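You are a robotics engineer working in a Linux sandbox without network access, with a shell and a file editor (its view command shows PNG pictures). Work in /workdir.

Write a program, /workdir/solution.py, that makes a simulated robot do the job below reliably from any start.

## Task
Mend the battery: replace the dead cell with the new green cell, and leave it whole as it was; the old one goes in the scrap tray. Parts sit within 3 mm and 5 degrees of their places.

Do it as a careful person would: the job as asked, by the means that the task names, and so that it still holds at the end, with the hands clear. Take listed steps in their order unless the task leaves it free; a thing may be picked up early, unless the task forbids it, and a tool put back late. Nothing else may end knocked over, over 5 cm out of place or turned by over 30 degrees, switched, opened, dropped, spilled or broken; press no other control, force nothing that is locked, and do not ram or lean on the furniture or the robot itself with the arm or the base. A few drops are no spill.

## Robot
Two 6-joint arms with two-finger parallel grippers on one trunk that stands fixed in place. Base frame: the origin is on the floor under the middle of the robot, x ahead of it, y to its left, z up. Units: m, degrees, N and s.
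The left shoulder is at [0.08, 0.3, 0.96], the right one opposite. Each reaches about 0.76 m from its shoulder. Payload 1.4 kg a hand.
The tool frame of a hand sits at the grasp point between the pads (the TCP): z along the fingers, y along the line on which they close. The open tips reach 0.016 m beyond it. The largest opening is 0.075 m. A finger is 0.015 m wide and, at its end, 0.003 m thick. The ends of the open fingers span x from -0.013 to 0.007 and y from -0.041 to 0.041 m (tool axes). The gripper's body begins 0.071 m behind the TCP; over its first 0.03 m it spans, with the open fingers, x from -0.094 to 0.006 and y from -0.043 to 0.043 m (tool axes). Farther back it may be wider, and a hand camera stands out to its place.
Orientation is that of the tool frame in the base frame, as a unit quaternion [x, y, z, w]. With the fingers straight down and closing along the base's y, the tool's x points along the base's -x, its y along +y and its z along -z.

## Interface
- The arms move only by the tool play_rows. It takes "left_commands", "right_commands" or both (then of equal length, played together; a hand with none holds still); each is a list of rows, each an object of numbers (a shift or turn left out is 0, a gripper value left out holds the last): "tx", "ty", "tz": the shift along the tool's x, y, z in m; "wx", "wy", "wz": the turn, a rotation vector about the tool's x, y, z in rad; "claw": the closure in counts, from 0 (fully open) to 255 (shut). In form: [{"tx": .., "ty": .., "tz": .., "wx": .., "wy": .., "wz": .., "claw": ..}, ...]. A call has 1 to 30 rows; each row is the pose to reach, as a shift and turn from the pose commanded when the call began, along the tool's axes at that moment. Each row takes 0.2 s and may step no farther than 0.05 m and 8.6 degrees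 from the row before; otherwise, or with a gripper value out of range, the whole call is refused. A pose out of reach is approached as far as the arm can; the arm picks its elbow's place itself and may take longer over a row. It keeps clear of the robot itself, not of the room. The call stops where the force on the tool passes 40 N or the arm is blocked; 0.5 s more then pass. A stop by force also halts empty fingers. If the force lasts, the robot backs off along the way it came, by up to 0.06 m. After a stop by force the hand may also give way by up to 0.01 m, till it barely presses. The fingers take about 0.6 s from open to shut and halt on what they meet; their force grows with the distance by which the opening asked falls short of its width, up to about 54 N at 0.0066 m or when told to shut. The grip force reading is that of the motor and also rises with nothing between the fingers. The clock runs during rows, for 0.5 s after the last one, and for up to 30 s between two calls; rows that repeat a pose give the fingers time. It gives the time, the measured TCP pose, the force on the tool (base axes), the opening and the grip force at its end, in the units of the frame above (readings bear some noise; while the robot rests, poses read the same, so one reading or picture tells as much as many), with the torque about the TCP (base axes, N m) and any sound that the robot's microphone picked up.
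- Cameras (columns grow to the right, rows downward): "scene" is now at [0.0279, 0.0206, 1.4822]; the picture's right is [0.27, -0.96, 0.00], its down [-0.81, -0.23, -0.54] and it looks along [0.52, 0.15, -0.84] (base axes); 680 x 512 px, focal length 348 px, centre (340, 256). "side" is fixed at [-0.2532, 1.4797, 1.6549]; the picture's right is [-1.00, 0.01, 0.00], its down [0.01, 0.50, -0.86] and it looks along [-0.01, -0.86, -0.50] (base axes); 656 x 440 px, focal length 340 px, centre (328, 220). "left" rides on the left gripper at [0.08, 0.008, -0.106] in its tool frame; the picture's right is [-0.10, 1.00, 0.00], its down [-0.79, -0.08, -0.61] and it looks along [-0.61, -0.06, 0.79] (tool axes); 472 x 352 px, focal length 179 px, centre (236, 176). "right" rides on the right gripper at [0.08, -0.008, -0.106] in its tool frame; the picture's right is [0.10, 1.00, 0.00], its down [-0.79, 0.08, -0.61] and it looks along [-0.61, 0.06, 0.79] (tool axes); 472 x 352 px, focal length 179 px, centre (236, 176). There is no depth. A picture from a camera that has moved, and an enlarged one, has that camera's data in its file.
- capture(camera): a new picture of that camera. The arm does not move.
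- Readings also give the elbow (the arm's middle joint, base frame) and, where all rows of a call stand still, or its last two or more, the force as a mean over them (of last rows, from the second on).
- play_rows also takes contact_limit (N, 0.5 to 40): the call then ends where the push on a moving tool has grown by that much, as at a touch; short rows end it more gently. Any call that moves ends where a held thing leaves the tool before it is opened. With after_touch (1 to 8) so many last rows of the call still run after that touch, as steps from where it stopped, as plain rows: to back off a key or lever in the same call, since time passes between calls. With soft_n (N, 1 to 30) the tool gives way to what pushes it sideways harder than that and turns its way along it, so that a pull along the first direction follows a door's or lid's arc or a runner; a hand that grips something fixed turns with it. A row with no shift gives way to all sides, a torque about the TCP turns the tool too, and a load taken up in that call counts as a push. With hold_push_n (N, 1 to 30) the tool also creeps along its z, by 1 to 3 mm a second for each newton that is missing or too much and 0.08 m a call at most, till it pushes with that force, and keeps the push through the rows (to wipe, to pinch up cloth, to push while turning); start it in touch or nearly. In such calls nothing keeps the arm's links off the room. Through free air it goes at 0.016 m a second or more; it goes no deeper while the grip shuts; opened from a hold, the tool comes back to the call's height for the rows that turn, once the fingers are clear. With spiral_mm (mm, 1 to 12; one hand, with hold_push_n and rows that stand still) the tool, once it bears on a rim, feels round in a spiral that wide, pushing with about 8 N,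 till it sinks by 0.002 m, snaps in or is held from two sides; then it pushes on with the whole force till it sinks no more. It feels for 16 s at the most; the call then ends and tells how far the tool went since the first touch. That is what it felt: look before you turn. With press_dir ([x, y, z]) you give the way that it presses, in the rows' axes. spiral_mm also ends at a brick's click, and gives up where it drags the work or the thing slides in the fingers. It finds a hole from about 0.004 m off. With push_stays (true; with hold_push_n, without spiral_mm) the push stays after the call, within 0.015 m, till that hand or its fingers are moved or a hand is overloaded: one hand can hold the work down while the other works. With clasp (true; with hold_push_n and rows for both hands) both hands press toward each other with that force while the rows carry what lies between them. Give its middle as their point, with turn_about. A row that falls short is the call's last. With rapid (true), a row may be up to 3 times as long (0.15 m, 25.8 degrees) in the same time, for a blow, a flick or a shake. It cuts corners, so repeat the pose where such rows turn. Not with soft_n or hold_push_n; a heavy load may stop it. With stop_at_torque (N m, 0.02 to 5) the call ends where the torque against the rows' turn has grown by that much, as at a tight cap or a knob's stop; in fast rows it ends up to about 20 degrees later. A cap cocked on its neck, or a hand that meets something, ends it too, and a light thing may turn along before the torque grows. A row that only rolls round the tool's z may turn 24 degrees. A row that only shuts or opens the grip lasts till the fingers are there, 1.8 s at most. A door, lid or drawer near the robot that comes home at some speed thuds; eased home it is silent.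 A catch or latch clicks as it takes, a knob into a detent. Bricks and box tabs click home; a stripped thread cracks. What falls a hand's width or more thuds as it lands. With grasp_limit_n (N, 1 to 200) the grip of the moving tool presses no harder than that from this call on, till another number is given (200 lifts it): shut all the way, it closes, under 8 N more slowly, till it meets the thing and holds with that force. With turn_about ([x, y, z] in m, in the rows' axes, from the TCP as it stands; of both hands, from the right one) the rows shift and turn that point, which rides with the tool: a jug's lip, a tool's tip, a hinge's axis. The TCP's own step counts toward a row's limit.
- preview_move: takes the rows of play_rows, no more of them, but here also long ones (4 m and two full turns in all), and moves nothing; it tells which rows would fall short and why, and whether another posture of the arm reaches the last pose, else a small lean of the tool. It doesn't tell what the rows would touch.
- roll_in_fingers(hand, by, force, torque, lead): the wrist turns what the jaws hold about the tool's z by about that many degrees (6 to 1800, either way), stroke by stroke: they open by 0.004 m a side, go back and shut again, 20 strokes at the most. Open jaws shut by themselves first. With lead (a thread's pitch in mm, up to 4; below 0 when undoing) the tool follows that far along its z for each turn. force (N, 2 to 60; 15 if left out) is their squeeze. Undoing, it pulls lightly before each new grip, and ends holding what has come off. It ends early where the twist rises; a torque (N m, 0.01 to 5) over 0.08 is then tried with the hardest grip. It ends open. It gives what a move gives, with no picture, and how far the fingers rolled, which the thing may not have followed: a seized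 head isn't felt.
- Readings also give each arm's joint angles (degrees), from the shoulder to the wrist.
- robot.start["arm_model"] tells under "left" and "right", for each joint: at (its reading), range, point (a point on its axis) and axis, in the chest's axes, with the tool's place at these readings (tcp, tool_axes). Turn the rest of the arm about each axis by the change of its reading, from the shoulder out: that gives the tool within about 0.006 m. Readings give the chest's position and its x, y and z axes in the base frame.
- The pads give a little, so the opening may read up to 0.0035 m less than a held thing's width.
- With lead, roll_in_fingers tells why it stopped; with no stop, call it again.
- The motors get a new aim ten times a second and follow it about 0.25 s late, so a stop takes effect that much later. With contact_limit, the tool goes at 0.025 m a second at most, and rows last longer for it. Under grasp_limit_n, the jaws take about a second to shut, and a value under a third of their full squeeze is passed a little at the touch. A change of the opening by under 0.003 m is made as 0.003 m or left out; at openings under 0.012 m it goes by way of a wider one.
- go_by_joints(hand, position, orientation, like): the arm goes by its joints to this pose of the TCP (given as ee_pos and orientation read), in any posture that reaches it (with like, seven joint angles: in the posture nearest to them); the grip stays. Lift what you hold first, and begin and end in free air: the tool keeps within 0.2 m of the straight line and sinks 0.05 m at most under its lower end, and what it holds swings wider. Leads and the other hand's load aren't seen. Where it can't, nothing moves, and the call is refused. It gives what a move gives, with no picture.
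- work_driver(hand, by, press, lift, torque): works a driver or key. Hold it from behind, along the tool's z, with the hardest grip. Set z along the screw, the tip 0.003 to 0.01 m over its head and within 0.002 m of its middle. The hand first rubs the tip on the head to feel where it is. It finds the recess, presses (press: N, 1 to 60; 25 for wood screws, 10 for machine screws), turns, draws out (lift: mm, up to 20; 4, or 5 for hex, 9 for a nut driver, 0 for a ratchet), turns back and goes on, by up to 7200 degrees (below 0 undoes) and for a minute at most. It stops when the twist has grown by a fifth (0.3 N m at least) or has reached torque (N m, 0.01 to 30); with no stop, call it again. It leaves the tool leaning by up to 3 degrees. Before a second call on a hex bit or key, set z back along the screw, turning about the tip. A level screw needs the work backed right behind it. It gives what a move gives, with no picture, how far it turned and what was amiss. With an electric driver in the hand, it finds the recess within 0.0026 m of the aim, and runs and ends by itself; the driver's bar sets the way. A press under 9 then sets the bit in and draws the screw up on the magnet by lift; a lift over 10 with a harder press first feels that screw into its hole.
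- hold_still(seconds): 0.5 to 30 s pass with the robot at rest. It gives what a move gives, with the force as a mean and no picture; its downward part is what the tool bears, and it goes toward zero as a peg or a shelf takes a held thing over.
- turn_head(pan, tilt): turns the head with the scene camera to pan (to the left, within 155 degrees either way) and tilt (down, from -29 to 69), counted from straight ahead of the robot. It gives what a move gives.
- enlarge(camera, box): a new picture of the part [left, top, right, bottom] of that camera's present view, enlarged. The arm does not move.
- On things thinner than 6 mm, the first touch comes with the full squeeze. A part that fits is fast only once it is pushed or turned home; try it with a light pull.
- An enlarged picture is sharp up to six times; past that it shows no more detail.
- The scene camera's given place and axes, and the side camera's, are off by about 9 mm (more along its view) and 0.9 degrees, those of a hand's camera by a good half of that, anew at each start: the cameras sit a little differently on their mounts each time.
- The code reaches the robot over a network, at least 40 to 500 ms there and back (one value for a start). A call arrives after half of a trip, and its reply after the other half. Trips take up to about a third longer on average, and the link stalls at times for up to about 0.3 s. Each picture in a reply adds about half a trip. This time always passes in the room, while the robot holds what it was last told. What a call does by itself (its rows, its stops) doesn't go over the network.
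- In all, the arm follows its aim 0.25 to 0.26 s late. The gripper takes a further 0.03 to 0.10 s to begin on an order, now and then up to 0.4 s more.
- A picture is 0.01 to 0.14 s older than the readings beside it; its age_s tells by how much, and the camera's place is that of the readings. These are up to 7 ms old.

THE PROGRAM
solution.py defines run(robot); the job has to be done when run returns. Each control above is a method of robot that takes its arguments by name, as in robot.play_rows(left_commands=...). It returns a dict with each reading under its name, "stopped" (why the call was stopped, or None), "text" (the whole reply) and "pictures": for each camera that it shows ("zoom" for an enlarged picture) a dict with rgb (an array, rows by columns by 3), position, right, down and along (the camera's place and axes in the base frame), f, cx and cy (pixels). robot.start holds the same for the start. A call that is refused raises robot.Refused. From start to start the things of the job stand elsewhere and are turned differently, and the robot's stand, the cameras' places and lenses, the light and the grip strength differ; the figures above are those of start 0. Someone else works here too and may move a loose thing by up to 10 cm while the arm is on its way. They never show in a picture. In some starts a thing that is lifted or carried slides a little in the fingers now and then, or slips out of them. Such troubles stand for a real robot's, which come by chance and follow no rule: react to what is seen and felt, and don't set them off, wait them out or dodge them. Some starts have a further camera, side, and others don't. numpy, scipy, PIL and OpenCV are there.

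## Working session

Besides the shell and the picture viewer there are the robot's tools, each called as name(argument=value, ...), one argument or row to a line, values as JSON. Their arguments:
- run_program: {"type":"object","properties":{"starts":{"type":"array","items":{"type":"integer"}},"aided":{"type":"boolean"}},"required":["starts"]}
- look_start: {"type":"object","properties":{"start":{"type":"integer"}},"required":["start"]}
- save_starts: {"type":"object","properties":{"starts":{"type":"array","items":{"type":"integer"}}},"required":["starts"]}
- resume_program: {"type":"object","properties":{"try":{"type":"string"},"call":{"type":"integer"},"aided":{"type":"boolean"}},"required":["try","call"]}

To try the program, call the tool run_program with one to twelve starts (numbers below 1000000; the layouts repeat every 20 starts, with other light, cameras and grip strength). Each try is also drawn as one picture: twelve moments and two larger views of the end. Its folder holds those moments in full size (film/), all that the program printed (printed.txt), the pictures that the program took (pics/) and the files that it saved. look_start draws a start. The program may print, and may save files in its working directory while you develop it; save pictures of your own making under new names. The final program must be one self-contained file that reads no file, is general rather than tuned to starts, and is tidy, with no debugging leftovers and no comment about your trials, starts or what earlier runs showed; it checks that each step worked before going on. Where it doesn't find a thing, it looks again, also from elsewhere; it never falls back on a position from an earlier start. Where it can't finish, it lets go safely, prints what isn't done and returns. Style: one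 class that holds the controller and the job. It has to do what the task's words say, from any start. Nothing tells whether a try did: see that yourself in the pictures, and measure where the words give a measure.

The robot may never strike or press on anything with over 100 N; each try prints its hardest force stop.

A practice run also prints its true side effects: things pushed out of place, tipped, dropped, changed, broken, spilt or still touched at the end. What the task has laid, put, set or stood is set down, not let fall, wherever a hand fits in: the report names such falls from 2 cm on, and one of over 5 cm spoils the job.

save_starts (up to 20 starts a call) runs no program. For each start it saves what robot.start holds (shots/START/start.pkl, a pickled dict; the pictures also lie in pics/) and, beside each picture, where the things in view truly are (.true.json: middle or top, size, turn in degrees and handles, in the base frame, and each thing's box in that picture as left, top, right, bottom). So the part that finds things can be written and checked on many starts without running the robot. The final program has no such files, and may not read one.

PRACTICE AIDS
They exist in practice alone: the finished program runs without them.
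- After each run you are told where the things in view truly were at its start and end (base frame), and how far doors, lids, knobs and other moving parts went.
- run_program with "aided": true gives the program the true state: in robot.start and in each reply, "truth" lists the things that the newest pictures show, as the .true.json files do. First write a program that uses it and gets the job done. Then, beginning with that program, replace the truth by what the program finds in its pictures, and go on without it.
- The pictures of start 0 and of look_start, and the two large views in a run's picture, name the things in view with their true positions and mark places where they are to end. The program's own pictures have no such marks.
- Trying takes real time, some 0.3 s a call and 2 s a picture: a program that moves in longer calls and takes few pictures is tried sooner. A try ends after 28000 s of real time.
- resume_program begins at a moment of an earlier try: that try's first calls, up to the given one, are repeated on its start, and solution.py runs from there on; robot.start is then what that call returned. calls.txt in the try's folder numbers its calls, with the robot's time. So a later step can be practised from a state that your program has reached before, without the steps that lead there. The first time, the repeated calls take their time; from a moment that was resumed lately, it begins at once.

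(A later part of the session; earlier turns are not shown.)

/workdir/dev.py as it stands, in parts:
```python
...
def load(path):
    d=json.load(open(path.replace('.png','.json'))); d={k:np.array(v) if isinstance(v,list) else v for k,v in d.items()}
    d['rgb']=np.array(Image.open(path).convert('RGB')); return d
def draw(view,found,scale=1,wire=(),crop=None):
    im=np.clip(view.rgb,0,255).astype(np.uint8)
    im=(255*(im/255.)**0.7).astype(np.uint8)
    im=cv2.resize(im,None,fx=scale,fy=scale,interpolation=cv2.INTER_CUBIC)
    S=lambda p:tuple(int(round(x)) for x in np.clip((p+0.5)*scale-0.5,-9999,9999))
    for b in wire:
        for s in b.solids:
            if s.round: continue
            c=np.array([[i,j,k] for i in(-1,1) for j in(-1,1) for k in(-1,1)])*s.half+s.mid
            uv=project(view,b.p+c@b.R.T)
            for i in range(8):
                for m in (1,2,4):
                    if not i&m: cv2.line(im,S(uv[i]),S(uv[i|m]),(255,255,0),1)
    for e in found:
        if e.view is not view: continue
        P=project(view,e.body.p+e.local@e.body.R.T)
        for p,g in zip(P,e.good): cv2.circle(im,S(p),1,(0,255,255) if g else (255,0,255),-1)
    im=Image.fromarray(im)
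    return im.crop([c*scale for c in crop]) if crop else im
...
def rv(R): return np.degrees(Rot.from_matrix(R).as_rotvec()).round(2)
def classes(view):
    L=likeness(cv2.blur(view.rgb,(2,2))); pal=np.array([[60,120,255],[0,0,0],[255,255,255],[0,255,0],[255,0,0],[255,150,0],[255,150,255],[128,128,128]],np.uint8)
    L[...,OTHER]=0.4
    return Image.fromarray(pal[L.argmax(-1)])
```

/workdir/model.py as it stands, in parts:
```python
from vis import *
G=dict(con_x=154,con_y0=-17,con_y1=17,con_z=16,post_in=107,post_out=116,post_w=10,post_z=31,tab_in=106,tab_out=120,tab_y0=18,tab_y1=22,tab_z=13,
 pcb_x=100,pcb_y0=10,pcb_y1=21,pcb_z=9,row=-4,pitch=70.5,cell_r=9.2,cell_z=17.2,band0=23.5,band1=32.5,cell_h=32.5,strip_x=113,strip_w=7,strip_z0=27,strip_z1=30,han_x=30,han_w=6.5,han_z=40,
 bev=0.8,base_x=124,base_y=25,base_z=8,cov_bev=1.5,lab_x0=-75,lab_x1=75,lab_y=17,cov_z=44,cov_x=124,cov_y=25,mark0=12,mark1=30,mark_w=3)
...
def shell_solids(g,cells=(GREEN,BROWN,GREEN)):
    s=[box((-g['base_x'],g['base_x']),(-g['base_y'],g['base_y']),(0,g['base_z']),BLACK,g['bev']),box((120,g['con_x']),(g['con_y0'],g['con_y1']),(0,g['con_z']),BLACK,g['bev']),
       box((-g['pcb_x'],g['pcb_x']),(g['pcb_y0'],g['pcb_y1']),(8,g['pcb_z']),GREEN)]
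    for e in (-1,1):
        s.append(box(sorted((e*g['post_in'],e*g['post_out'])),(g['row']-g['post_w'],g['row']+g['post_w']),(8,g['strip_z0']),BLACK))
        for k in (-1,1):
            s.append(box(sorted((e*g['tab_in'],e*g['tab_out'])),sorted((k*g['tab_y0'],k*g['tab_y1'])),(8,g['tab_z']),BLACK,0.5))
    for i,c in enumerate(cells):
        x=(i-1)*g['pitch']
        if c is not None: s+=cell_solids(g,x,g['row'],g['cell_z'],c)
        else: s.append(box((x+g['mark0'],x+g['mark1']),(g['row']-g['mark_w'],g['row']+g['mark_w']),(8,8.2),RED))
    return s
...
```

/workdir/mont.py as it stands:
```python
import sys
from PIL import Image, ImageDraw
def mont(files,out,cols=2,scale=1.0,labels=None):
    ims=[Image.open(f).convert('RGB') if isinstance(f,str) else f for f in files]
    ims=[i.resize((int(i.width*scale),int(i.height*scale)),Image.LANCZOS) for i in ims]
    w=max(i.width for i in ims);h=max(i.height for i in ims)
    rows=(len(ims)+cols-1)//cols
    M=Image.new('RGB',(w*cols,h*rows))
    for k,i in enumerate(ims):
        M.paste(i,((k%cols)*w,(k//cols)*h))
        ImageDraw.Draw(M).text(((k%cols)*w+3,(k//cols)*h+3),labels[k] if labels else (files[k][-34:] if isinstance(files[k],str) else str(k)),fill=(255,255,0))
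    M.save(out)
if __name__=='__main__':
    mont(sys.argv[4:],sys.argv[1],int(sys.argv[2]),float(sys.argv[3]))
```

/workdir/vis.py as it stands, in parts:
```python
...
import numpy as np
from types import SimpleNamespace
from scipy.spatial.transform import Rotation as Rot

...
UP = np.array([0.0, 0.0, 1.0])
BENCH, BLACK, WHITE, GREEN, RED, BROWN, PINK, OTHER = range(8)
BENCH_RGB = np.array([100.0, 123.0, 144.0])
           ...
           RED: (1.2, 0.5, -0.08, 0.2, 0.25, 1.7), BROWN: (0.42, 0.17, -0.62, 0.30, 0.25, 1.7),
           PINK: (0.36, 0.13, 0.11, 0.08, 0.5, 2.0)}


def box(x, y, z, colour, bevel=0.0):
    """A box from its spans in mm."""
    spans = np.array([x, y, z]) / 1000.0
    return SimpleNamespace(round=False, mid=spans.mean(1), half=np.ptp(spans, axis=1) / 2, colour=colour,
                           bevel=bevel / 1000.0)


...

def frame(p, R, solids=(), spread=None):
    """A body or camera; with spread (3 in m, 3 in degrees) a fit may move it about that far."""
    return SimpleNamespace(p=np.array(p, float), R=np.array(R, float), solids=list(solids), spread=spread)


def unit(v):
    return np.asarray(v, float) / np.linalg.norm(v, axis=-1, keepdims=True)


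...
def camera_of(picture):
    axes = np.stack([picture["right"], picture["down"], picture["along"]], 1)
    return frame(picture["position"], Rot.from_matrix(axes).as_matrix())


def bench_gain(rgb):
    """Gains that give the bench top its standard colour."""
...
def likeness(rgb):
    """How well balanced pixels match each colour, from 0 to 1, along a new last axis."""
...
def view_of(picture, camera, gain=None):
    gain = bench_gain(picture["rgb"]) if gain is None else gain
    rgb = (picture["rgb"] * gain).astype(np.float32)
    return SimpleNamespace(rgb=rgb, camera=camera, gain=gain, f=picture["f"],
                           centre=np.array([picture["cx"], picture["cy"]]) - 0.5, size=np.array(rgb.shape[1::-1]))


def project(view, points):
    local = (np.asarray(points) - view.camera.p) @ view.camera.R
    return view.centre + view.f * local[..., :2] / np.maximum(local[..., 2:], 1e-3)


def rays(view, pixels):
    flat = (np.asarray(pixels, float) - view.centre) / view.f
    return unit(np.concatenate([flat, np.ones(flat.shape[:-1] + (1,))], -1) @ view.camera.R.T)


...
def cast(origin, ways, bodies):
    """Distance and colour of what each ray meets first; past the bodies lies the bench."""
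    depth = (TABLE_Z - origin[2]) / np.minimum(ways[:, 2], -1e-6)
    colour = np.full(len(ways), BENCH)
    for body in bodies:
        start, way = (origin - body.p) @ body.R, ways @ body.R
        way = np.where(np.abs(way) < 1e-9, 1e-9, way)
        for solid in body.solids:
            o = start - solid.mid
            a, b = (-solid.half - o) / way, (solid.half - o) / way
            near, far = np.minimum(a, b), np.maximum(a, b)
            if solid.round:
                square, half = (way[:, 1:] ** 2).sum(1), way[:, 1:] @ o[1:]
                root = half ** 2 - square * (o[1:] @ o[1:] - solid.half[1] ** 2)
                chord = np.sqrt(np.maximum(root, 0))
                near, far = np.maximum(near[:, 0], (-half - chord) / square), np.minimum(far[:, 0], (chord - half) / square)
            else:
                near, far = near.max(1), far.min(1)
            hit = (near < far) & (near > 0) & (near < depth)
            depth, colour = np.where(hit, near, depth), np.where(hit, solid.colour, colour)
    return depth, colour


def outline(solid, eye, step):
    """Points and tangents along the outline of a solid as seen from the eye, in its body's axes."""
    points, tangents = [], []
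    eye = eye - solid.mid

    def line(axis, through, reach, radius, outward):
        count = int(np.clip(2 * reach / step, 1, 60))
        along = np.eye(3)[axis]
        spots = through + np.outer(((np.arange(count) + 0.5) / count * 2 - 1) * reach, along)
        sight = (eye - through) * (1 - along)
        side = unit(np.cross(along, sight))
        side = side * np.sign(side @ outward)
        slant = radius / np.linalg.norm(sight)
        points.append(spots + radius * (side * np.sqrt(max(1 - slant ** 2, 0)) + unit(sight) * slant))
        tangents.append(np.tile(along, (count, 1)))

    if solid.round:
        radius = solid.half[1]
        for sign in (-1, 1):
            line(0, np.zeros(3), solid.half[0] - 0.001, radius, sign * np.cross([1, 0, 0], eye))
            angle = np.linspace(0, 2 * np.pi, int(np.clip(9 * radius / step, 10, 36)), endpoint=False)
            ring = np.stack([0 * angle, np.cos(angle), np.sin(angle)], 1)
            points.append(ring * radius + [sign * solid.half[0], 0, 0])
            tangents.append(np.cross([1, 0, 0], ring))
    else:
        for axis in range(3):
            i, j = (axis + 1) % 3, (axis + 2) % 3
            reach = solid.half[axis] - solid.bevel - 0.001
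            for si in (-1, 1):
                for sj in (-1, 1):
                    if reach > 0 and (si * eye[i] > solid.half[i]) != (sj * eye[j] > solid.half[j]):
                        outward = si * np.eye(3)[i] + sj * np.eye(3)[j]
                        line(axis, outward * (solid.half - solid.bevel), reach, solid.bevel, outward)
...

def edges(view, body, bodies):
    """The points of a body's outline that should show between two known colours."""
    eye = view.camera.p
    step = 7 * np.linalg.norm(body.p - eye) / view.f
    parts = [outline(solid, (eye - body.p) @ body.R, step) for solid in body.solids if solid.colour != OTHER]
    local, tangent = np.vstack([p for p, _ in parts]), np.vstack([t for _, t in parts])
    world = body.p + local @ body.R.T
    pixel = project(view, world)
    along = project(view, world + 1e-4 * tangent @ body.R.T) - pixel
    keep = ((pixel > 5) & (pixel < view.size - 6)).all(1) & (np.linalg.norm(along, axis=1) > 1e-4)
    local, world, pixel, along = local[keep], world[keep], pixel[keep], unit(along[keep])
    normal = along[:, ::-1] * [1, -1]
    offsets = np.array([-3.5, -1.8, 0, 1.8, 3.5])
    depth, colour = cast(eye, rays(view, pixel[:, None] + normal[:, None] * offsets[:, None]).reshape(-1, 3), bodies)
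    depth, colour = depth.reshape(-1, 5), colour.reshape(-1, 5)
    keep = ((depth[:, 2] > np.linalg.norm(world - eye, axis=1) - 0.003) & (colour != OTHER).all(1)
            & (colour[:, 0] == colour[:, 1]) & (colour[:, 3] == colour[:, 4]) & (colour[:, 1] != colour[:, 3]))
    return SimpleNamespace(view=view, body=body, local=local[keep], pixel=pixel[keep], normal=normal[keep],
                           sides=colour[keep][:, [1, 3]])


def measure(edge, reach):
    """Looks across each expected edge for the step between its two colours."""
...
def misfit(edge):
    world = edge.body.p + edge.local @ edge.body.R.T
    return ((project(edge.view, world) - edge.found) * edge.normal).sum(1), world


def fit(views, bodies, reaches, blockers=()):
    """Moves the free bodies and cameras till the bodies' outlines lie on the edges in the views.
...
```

View /workdir/v/a.png

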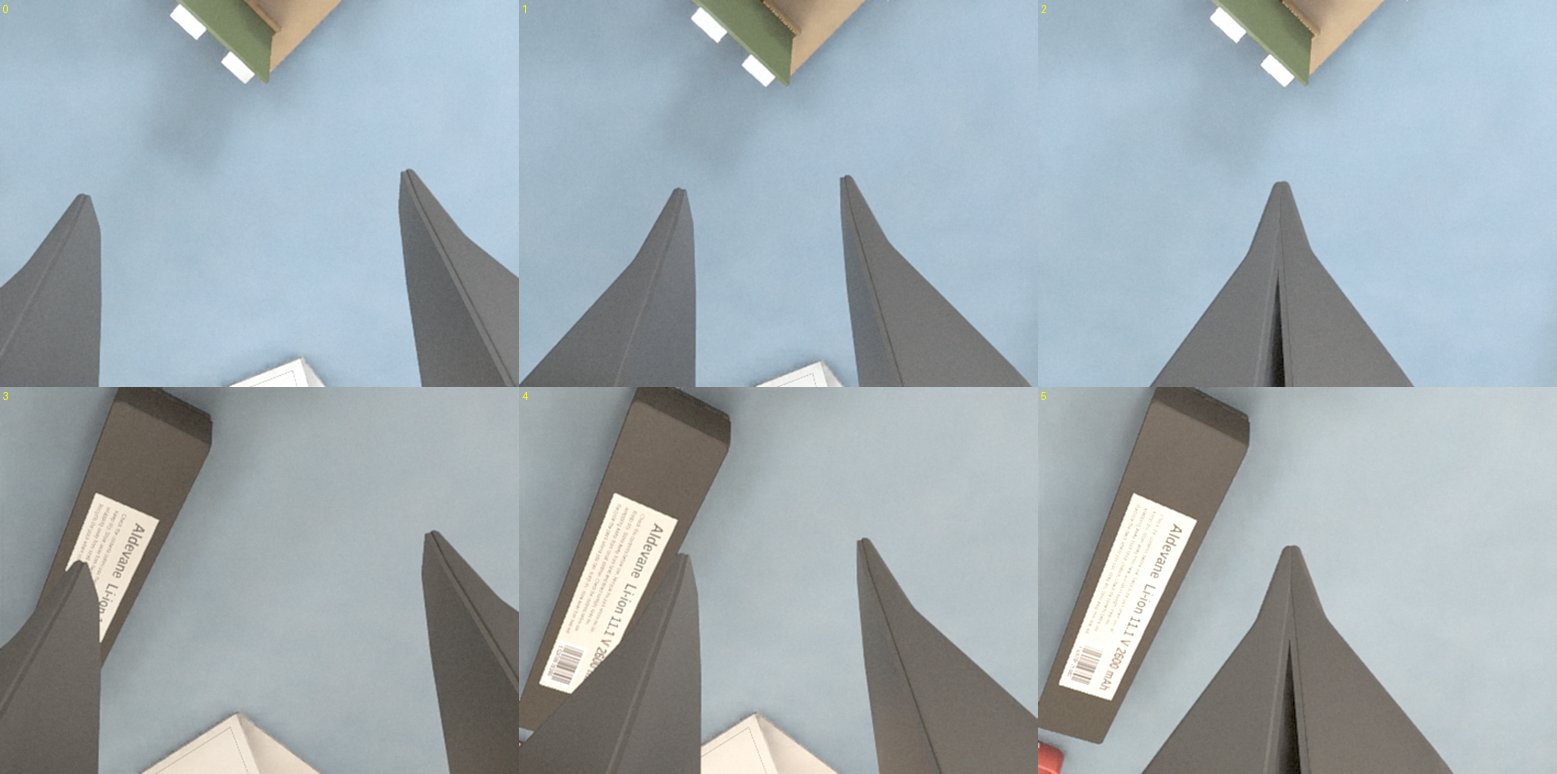

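```bash
cd /workdir; python - <<'E'
s=open('vis.py').read()
a=s.index('def box('); b=s.index('def frame(')
s=s[:a]+'''def hull(corners, colour, bevel=0.0):
    """A convex solid from its corners in mm, grown by a rounded bevel."""
    corners = np.array(corners, float) / 1000.0
    shape = ConvexHull(corners)
    normals, creases = shape.equations[:, :3], []
    for i, neighbours in enumerate(shape.neighbors):
        for k, j in enumerate(neighbours):
            if j > i and normals[i] @ normals[j] < 0.9999:
                creases.append((*corners[np.delete(shape.simplices[i], k)], normals[i], normals[j]))
    planes = np.unique(shape.equations.round(7), axis=0) - [0, 0, 0, bevel / 1000.0]
    return SimpleNamespace(planes=planes, creases=creases, radius=bevel / 1000.0, colour=colour, axis=None)


def box(x, y, z, colour, bevel=0.0):
    """A box from its spans in mm."""
    return hull(list(product(*[(min(span) + bevel, max(span) - bevel) for span in (x, y, z)])), colour, bevel)


def rod(x, y, z, radius, colour):
    """A cylinder along x, in mm."""
    axis = np.array([[x[0], y, z], [x[1], y, z]]) / 1000.0
    planes = np.array([[-1, 0, 0, axis[0, 0]], [1, 0, 0, -axis[1, 0]]])
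    return SimpleNamespace(planes=planes, creases=[], radius=radius / 1000.0, colour=colour, axis=axis)


'''+s[b:]
a=s.index('        way = np.where(np.abs(way)'); b=s.index('            hit = (near < far)')
s=s[:a]+'''        for solid in body.solids:
            rate = solid.planes[:, :3] @ way.T
            meet = -(solid.planes[:, :3] @ start + solid.planes[:, 3])[:, None] / np.where(rate == 0, 1e-12, rate)
            near, far = np.where(rate < 0, meet, -9.0).max(0), np.where(rate >= 0, meet, 9.0).min(0)
            if solid.axis is not None:
                off = (start - solid.axis[0])[1:]
                square, half = (way[:, 1:] ** 2).sum(1), way[:, 1:] @ off
                chord = np.sqrt(np.maximum(half ** 2 - square * (off @ off - solid.radius ** 2), 0))
                near, far = np.maximum(near, (-half - chord) / square), np.minimum(far, (chord - half) / square)
'''+s[b:]
a=s.index('def outline('); b=s.index('def edges(')
s=s[:a]+'''def outline(solid, eye, step):
    """Points and tangents along the outline of a solid as seen from the eye, in its body's axes."""
    points, tangents = [np.zeros((0, 3))], [np.zeros((0, 3))]
    lines = [(a, b, m + n) for a, b, m, n in solid.creases
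             if ((eye - a) @ m > solid.radius) != ((eye - a) @ n > solid.radius)]
    if solid.axis is not None:
        angle = np.linspace(0, 2 * np.pi, int(np.clip(9 * solid.radius / step, 10, 36)), endpoint=False)
        ring = np.stack([0 * angle, np.cos(angle), np.sin(angle)], 1)
        for end, sign in zip(solid.axis, (-1, 1)):
            lines.append((*solid.axis, sign * np.cross([1, 0, 0], eye - end)))
            points.append(end + ring * solid.radius)
            tangents.append(np.cross([1, 0, 0], ring))
    for a, b, outward in lines:
        length, along = np.linalg.norm(b - a), unit(b - a)
        count = int(np.clip(length / step, 1, 60))
        sight = eye - a - along * ((eye - a) @ along)
        side = unit(np.cross(along, sight))
        slant = min(solid.radius / np.linalg.norm(sight), 1.0)
        bulge = solid.radius * (side * np.sign(side @ outward) * np.sqrt(1 - slant ** 2) + unit(sight) * slant)
        points.append(a + bulge + np.outer((np.arange(count) + 0.7) / (count + 0.4), b - a))
        tangents.append(np.tile(along, (count, 1)))
    return np.vstack(points), np.vstack(tangents)


'''+s[b:]
s=s.replace("from types import SimpleNamespace\n","from itertools import product\nfrom types import SimpleNamespace\nfrom scipy.spatial import ConvexHull\n")
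s=s.replace("BENCH, BLACK, WHITE, GREEN, RED, BROWN, PINK, OTHER = range(8)","BENCH, BLACK, WHITE, GREEN, RED, BROWN, PINK, GREY, OTHER = range(9)")
s=s.replace("PINK: (0.36, 0.13, 0.11, 0.08, 0.5, 2.0)}","PINK: (0.36, 0.13, 0.11, 0.08, 0.5, 2.0), GREY: (0.0, 0.1, 0.0, 0.12, 0.0, 0.9)}")
s=s.replace("if solid.colour != OTHER]","]").replace("for solid in body.solids ]","for solid in body.solids]")
s+='''

def swing_onto(view, bodies, blockers, degrees):
    """Turns the view's camera, by that much at most, so that the bodies' colours best match the picture."""
    shrink = max(1.0, view.f / 180.0)
    reach = int(np.radians(degrees) * view.f / shrink * 1.3) + 1
    size = (view.size / shrink).astype(int)
    like = likeness(cv2.resize(view.rgb, tuple(size), interpolation=cv2.INTER_AREA))
    grid = (np.stack(np.meshgrid(*map(np.arange, size)), -1) + 0.5) * view.size / size - 0.5
    ways = rays(view, grid).reshape(-1, 3)
    hidden = cast(view.camera.p, ways, blockers)[1].reshape(size[::-1]) != BENCH
    like[cv2.dilate(hidden.astype(np.uint8), np.ones((5, 5), np.uint8)) > 0] = 0.3
    like = cv2.copyMakeBorder(like, reach, reach, reach, reach, cv2.BORDER_CONSTANT, value=0).reshape(*(size[::-1] + 2 * reach), -1)
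    colour = cast(view.camera.p, ways, bodies)[1].reshape(size[::-1]).astype(np.uint8)
    colour[cv2.dilate((colour != BENCH).astype(np.uint8), np.ones((15, 15), np.uint8)) == 0] = OTHER
    middle = (view.centre + 0.5) / shrink - 0.5
    best = (-1.0, 0.0, np.zeros(2))
    for roll in np.arange(-degrees, degrees + 0.1, degrees / 3):
        rolled = cv2.warpAffine(colour, cv2.getRotationMatrix2D(tuple(middle), roll, 1), tuple(size),
                                flags=cv2.INTER_NEAREST, borderValue=OTHER)
        score = np.zeros((2 * reach + 1,) * 2, np.float32)
        for c in set(np.unique(rolled)) - {OTHER}:
            mask = (rolled == c).astype(np.float32)
            score += cv2.matchTemplate(np.ascontiguousarray(like[..., c]), mask, cv2.TM_CCORR) / np.sqrt(mask.sum() + 30)
        row, column = np.unravel_index(np.argmax(score), score.shape)
        if score[row, column] > best[0]:
            best = (score[row, column], roll, np.array([column, row]) - reach)
    spots = np.argwhere((colour != OTHER) & (colour != BENCH))[:, ::-1].astype(float)
    if len(spots) > 10:
        moved = np.c_[spots, np.ones(len(spots))] @ cv2.getRotationMatrix2D(tuple(middle), best[1], 1).T + best[2]
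        old, new = (rays(view, (s + 0.5) * shrink - 0.5) for s in (spots, moved))
        view.camera.R = Rot.align_vectors(old, new)[0].as_matrix() @ view.camera.R
'''
s=s.replace("""    like = cv2.copyMakeBorder(like, reach, reach, reach, reach, cv2.BORDER_CONSTANT, value=0).reshape(*(size[::-1] + 2 * reach), -1)
""","""    like = np.pad(like, ((reach, reach), (reach, reach), (0, 0)), constant_values=0.3)
""")
open('vis.py','w').write(s)
s=open('dev.py').read()
a=s.index("            if s.round: continue"); b=s.index("    for e in found:")
s=s[:a]+'''            for p,q,_,_ in s.creases:
                uv=project(view,b.p+np.array([p,q])@b.R.T); cv2.line(im,S(uv[0]),S(uv[1]),(255,255,0),1)
'''+s[b:]
s=s.replace("[255,150,255],[128,128,128]]","[255,150,255],[90,90,90],[128,128,128]]").replace("L[...,OTHER]=0.4","L[...,OTHER]=0.4; L[...,GREY]*=0.6")
s+='''
def geofit(sets,G,names,sig,rounds=4,reach=0.002):
    """sets: list of (views, make_bodies(g), blockers); cameras free. Gauss-Newton on g by numeric differences."""
    import vis
    G0=dict(G)
    for it in range(rounds):
        H=np.diag(1/np.array([sig.get(n,3.) for n in names])**2); r=H@np.array([G[n]-G0[n] for n in names]); tot=0;sq=0
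        for views,make,blockers in sets:
            bodies=make(G); cam=views[0].camera; keepp=(cam.p.copy(),cam.R.copy())
            found=fit(views,bodies,[reach,reach*0.7],blockers)
            rows=[];err=[];wt=[];JC=[]
            pert=[make({**G,n:G[n]+0.02}) for n in names]
            for e in found:
                if not len(e.local): continue
                k=[i for i,b in enumerate(bodies) if b is e.body][0]; v=e.view
                eye=(cam.p-e.body.p)@e.body.R; step=7*np.linalg.norm(e.body.p-cam.p)/v.f
                base=[outline(s,eye,step) for s in e.body.solids]
                allp=np.vstack([p for p,_ in base]); own=np.concatenate([[i]*len(p) for i,(p,_) in enumerate(base)])
                from scipy.spatial import cKDTree
                idx=cKDTree(allp).query(e.local)[1]; L=allp[idx]; own=own[idx]
                er,world=misfit(e); loc=(world-cam.p)@cam.R
                sl=np.c_[e.normal,-(e.normal*loc[:,:2]).sum(1)/loc[:,2]]; sl=(sl*v.f/loc[:,2:])@cam.R.T
                J=np.zeros((len(L),len(names)))
                for j,pb in enumerate(pert):
                    for i,(s0,s1) in enumerate(zip(e.body.solids,pb[k].solids)):
                        m=own==i
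                        if not m.any() or (s0.planes.shape==s1.planes.shape and np.allclose(s0.planes,s1.planes,atol=1e-8) and s0.radius==s1.radius and (s0.axis is None or np.allclose(s0.axis,s1.axis,atol=1e-9))): continue
                        P=outline(s1,eye,step)[0]
                        if not len(P): continue
                        dd,ii=cKDTree(P).query(L[m]); dv=(P[ii]-L[m])*(dd<1e-4)[:,None]
                        J[m,j]=(dv@e.body.R.T*sl[m]).sum(1)/0.02
                noise=np.hypot(1,0.0007*v.f/loc[:,2])
                ok=measure(e,e.reach).good
                rows.append(J);err.append(er);wt.append(ok/(1+(er/noise)**2)**2/noise**2);JC.append(-np.c_[sl,np.cross(world-cam.p,sl)])
                tot+=e.good.sum(); sq+=(np.minimum(np.abs(er/v.f*loc[:,2]),0.001)[e.good]**2).sum()
            J=np.vstack(rows);C=np.vstack(JC);er=np.concatenate(err);w=np.concatenate(wt)
            st=np.r_[cam.spread[:3],np.radians(cam.spread[3:])]**-2.0
            away=np.r_[cam.p-cam.home[0],Rot.from_matrix(cam.R@cam.home[1].T).as_rotvec()] if hasattr(cam,'home') else np.zeros(6)
            CC=np.linalg.inv(C.T@(C*w[:,None])+np.diag(st)); JCm=J.T@(C*w[:,None])
            H+=J.T@(J*w[:,None])-JCm@CC@JCm.T; r+=J.T@(w*er)-JCm@CC@(C.T@(w*er)+st*away)
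        d=-np.linalg.solve(H,r); sd=np.sqrt(np.diag(np.linalg.inv(H)))
        for n,x in zip(names,d): G[n]=float(G[n]+np.clip(x,-4,4))
        print(it,tot,'rms mm',round(1000*np.sqrt(sq/tot),3),flush=True)
    print(', '.join(f'{n}={G[n]:.2f}(±{s:.2f})' for n,s in zip(names,sd)))
'''
open('dev.py','w').write(s)
s=open('model.py').read()
s=s.replace("han_x=30","han_x=35").replace("band0=23.5,band1=32.5,cell_h=32.5","band0=23,band1=31,cell_h=32").replace("post_in=107,post_out=116,post_w=10,post_z=31","post_in=107.5,post_out=116,post_w=10,post_z=31")
s=s.replace("(8,g['strip_z0']),BLACK))","(8,g['strip_z0']),BLACK))\n        s.append(box((e*114,e*g['post_out']),(g['row']-g['post_w'],g['row']+g['post_w']),(27,g['post_z']),BLACK))")
s+='''
G.update(t0=-1,t1=5,ty=2.5,bx=-13,bz=4,cx=6,cy=6,cz=-4,dx=6,dy=32,dz=-56,ex=-66,ez=-62)
def finger_solids(g,w,colour=GREY):
    out=[]
    for k in (-1,1):
        P=lambda pts:[(x,k*(w*500+y),z) for x,y,z in pts]
        mid=[(g['bx'],0,g['bz']),(g['cx'],g['cy'],g['cz']),(g['cx'],0,g['cz'])]
        out.append(hull(P([(x,y,16) for x in (g['t0'],g['t1']) for y in (0,g['ty'])]+mid),colour))
        out.append(hull(P(mid+[(g['dx'],0,g['dz']),(g['dx'],g['dy'],g['dz']),(g['ex'],0,g['ez']),(g['ex'],8,g['ez'])]),colour))
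    return out
def palm(): return [box((-96,10),(-70,70),(-110,-52),OTHER)]
def tool_of(r,h='left'): return np.array(r[h+'_ee_pos']),Rot.from_quat(r[h+'_orientation']).as_matrix()
'''
open('model.py','w').write(s)
E
cat > t4.py <<'E'
from dev import *
from model import *
from mont import mont
import copy
sets=[];tools=[]
def add(pics,r,h,gain=None):
    p,R=tool_of(r,h); c=camera_of(pics[0]); cam=frame(R.T@(c.p-p)*1,R.T@c.R)
    # put the tool upright far above the bench
    R0=np.diag([-1.,1,-1]); p0=np.array([0,0,1.2]); cam=frame(p0+R0@cam.p,R0@cam.R,spread=[0.004]*3+[0.4]*3); cam.home=(cam.p.copy(),cam.R.copy())
    g=bench_gain(pics[0]['rgb']); vs=[view_of(x,cam,g) for x in pics]; w=r[h+'_width']
    make=lambda g,w=w:[frame(p0,R0,finger_solids(g,w))]
    bl=[frame(p0,R0,palm())]
    return vs,make,bl
for s in (3,6,14):
    D=pickle.load(open(f'runs/014_start{s}/data.pkl','rb'))['data']
    for d in D[-4:-1]: sets.append(add(d['pics'],d['r'],'left'))
for s in range(20):
    d=pickle.load(open(f'shots/{s}/start.pkl','rb')); sets.append(add([d['pictures']['left']],d,'left'))
for vs,make,bl in sets: fit(vs[:1],make(G),[0.012,0.008,0.004],bl)
geofit(sets,G,'t0 t1 ty bx bz cx cy cz dx dy ex'.split(),dict(t1=1,cx=1,dx=2,ex=8,dy=8),rounds=7,reach=0.003)
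ims=[]
for k,(vs,make,bl) in enumerate(sets):
    cam=vs[0].camera; b=make(G); f=fit(vs,b,[0.002,0.001],bl)
    if k<9: print(k,b[0].score.round(2),b[0].count,((cam.p-cam.home[0])*1000).round(1),rv(cam.R@cam.home[1].T))
    if k in(0,1): ims+=[draw(vs[0],f,1.3,b+bl),draw(vs[1],f,1.3,b)]
print(np.mean([(vs[0].camera.p-vs[0].camera.home[0])*1000 for vs,_,_ in sets[9:]],0),np.std([(vs[0].camera.p-vs[0].camera.home[0])*1000 for vs,_,_ in sets[9:]],0))
mont(ims,'v/a.png',2)
E
time python t4.py
```

```text
0 1695 rms mm 0.624
1 1762 rms mm 0.373
2 1762 rms mm 0.231
3 1782 rms mm 0.21
4 1773 rms mm 0.207
5 1778 rms mm 0.205
6 1777 rms mm 0.203
t0=-3.49(±1.09), t1=6.19(±0.52), ty=2.62(±0.14), bx=-11.56(±0.62), bz=8.98(±0.54), cx=6.57(±0.56), cy=7.11(±0.24), cz=-10.45(±0.66), dx=5.67(±0.68), dy=26.94(±0.48), ex=-60.25(±1.72)
0 0.99 144 [-1.2  2.7 -1. ] [-0.01 -0.29  0.29]
1 0.99 181 [-0.6  1.8 -1.8] [ 0.09 -0.22  0.41]
2 0.95 91 [-6.   2.9  5.2] [0.16 0.18 0.03]
3 0.78 113 [ 1.8  2.3 -1. ] [ 0.28 -0.07 -0.43]
4 0.85 154 [ 2.   2.5 -1.8] [ 0.16 -0.14 -0.47]
5 0.94 90 [-4.2  2.6  5.7] [ 0.24  0.14 -0.  ]
6 0.73 110 [ 9.5  0.6 -7.2] [-0.17 -0.23  0.29]
7 0.72 137 [ 9.7  0.8 -8.3] [-0.02 -0.46 -0.08]
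8 0.96 101 [ 3.3  1.1 -0.3] [ 0.05 -0.3   0.04]
[ 0.25932355  0.82250821 -1.00912215] [3.3245511  2.83299777 4.6487185 ]
real	0m11.306s
user	0m10.848s
sys	0m0.333s
```

View /workdir/v/a.png

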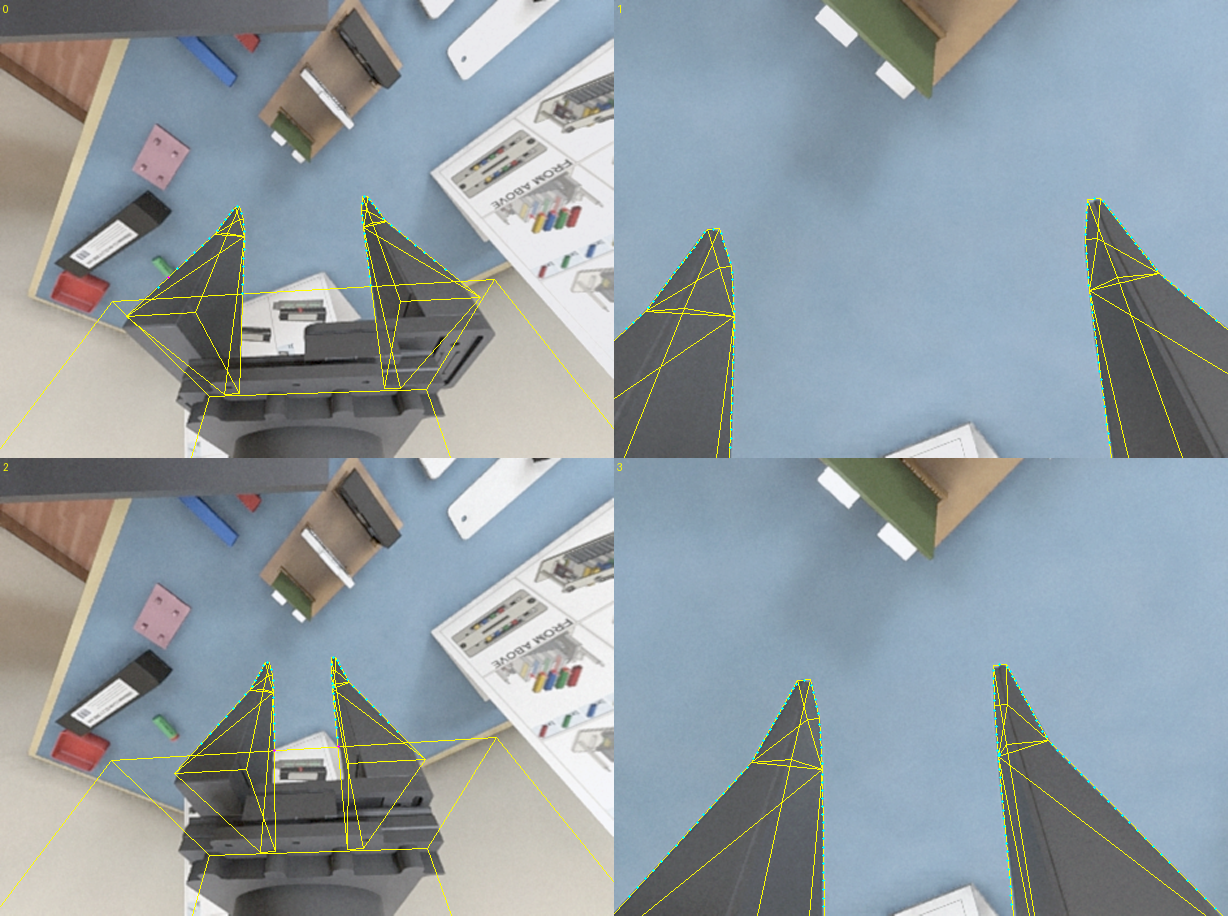

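```bash
cd /workdir && ls && cat lib0.py && cat mk.sh
```

```text
col.py
dev.py
e1.py
e2.py
e3.py
e4.py
e5.py
e6.py
e7.py
lib0.py
mk.sh
model.py
mont.py
pics
runs
shots
solution.py
start0
t1.py
t2.py
t3.py
t4.py
topmap.py
v
vis.py
import numpy as np, pickle, json
from scipy.spatial.transform import Rotation as Rot
P_,F_,M_,W_,S_,H_='_ee_pos','_force','_moment','_width','stopped','heard'
def unit(v): v=np.asarray(v,float); return v/np.linalg.norm(v)
def down(yaw,lean=0.0):
    """tool pointing down, its -x along heading yaw (deg); lean>0 tips the fingers toward the heading"""
    R=np.diag([-1.,1,-1])
    return Rot.from_euler('z',yaw,degrees=True).as_matrix()@Rot.from_euler('y',-lean,degrees=True).as_matrix()@R
class Arm:
    def __init__(s,m,chest):
        idx=[i for i,a in enumerate(m['axis']) if np.linalg.norm(a)>0.5]
        s.idx=idx
        s.at=np.radians(np.array(m['at'])[idx]); s.rng=np.radians(np.array(m['range'])[idx])
        s.pt=np.array(m['point'])[idx]+chest; s.ax=np.array([unit(m['axis'][i]) for i in idx])
        s.tcp=np.array(m['tcp'])+chest; s.R=Rot.from_matrix(np.array(m['tool_axes']).T).as_matrix()
    def fk(s,q,jac=False):
        R=np.eye(3);t=np.zeros(3);P=[];A=[]
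        for i in range(6):
            P.append(R@s.pt[i]+t);A.append(R@s.ax[i])
            Ri=Rot.from_rotvec(s.ax[i]*(q[i]-s.at[i])).as_matrix()
            t=t+R@(s.pt[i]-Ri@s.pt[i]);R=R@Ri
        p=R@s.tcp+t;Rt=R@s.R
        if not jac: return p,Rt
        P=np.array(P);A=np.array(A)
        return p,Rt,np.vstack([np.cross(A,p-P).T,A.T]),P
    def ik(s,p,R,q0=None,it=40):
        q=s.at.copy() if q0 is None else q0.copy()
        for _ in range(it):
            pp,RR,J,_p=s.fk(q,True)
            e=np.r_[p-pp,0.2*Rot.from_matrix(R@RR.T).as_rotvec()]
            if np.linalg.norm(e)<1e-4: break
            J=J.copy();J[3:]*=0.2
            dq=np.linalg.solve(J.T@J+1e-4*np.eye(6),J.T@e)
            dq*=min(1,0.4/np.abs(dq).max())
            q=np.clip(q+dq,s.rng[:,0],s.rng[:,1])
        return q,np.linalg.norm(e)
class Base:
    def __init__(s,robot):
        s.robot=robot; s.r=robot.start; s.truth={}; s.note(robot.start); s.n=0
    def note(s,r):
        if 'left_ee_pos' in r: s.r=r
        tr=r.get('truth')
        if tr:
            for t in (tr['things'] if isinstance(tr,dict) else tr):
                if 'centre' in t: s.truth[t['name']]=t
        return r
    def pose(s,h='left'):
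        return np.array(s.r[h+'_ee_pos']),Rot.from_quat(s.r[h+'_orientation']).as_matrix()
    def show(s,tag,h='left'):
        r=s.r
        print(f"{tag}: t={r[chr(116)]} p={r[h+P_]} F={r[h+F_]} M={r[h+M_]} w={r[h+W_]} {(r[S_] or str())[:60]} {r.get(H_,str())}")
    def move(s,p,R=None,h='left',step=0.03,ang=7,claw=None,hold=1,**kw):
        p0,R0=s.pose(h)
        if R is None: R=R0
        d=R0.T@(np.asarray(p)-p0); w=Rot.from_matrix(R0.T@R).as_rotvec()
        n=max(1,int(np.ceil(max(np.linalg.norm(d)/step,np.degrees(np.linalg.norm(w))/ang))))
        assert n+hold<=30
        rows=[]
        for i in list(range(1,n+1))+[n]*hold:
            f=i/n
            row=dict(zip(('tx','ty','tz','wx','wy','wz'),map(float,np.r_[d*f,w*f])))
            if claw is not None: row['claw']=claw
            rows.append(row)
        return s.note(s.robot.play_rows(**{h+'_commands':rows},**kw))
    def shift(s,d,h='left',**kw):
        return s.move(s.pose(h)[0]+np.asarray(d),h=h,**kw)
    def grip(s,claw,h='left',n=3,**kw):
        return s.note(s.robot.play_rows(**{h+'_commands':[{'claw':claw}]*n},**kw))
    def cap(s,c):
        r=s.note(s.robot.capture(camera=c)); return r['pictures'][c]
    def zoom(s,c,box):
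        r=s.note(s.robot.enlarge(camera=c,box=[int(b) for b in box])); return r['pictures']['zoom']
    def zoom_at(s,c,pic,X,w):
        u,v=proj(pic,X); H,W=pic['rgb'].shape[:2]; h=w*H/W
        u=np.clip(u,w/2,W-w/2); v=np.clip(v,h/2,H-h/2)
        return s.zoom(c,[u-w/2,v-h/2,u+w/2,v+h/2])
def proj(p,X):
    d=np.asarray(X)-p['position']; z=d@p['along']
    return np.stack([p['cx']+p['f']*(d@p['right'])/z,p['cy']+p['f']*(d@p['down'])/z],-1)
def hv(a): return np.array([np.cos(np.radians(a)),np.sin(np.radians(a)),0.])
def tool(z,heading):
    z=unit(z); h=hv(heading); x=-unit(h-z*(h@z)); return np.stack([x,np.cross(z,x),z],1)
def brief(t): return f"{t['name']} {t['centre']} yaw {t['yaw']} tilt {t['tilt']} {t['foot_top_z']}"
#!/bin/bash
cat lib0.py $1 > solution.py
```

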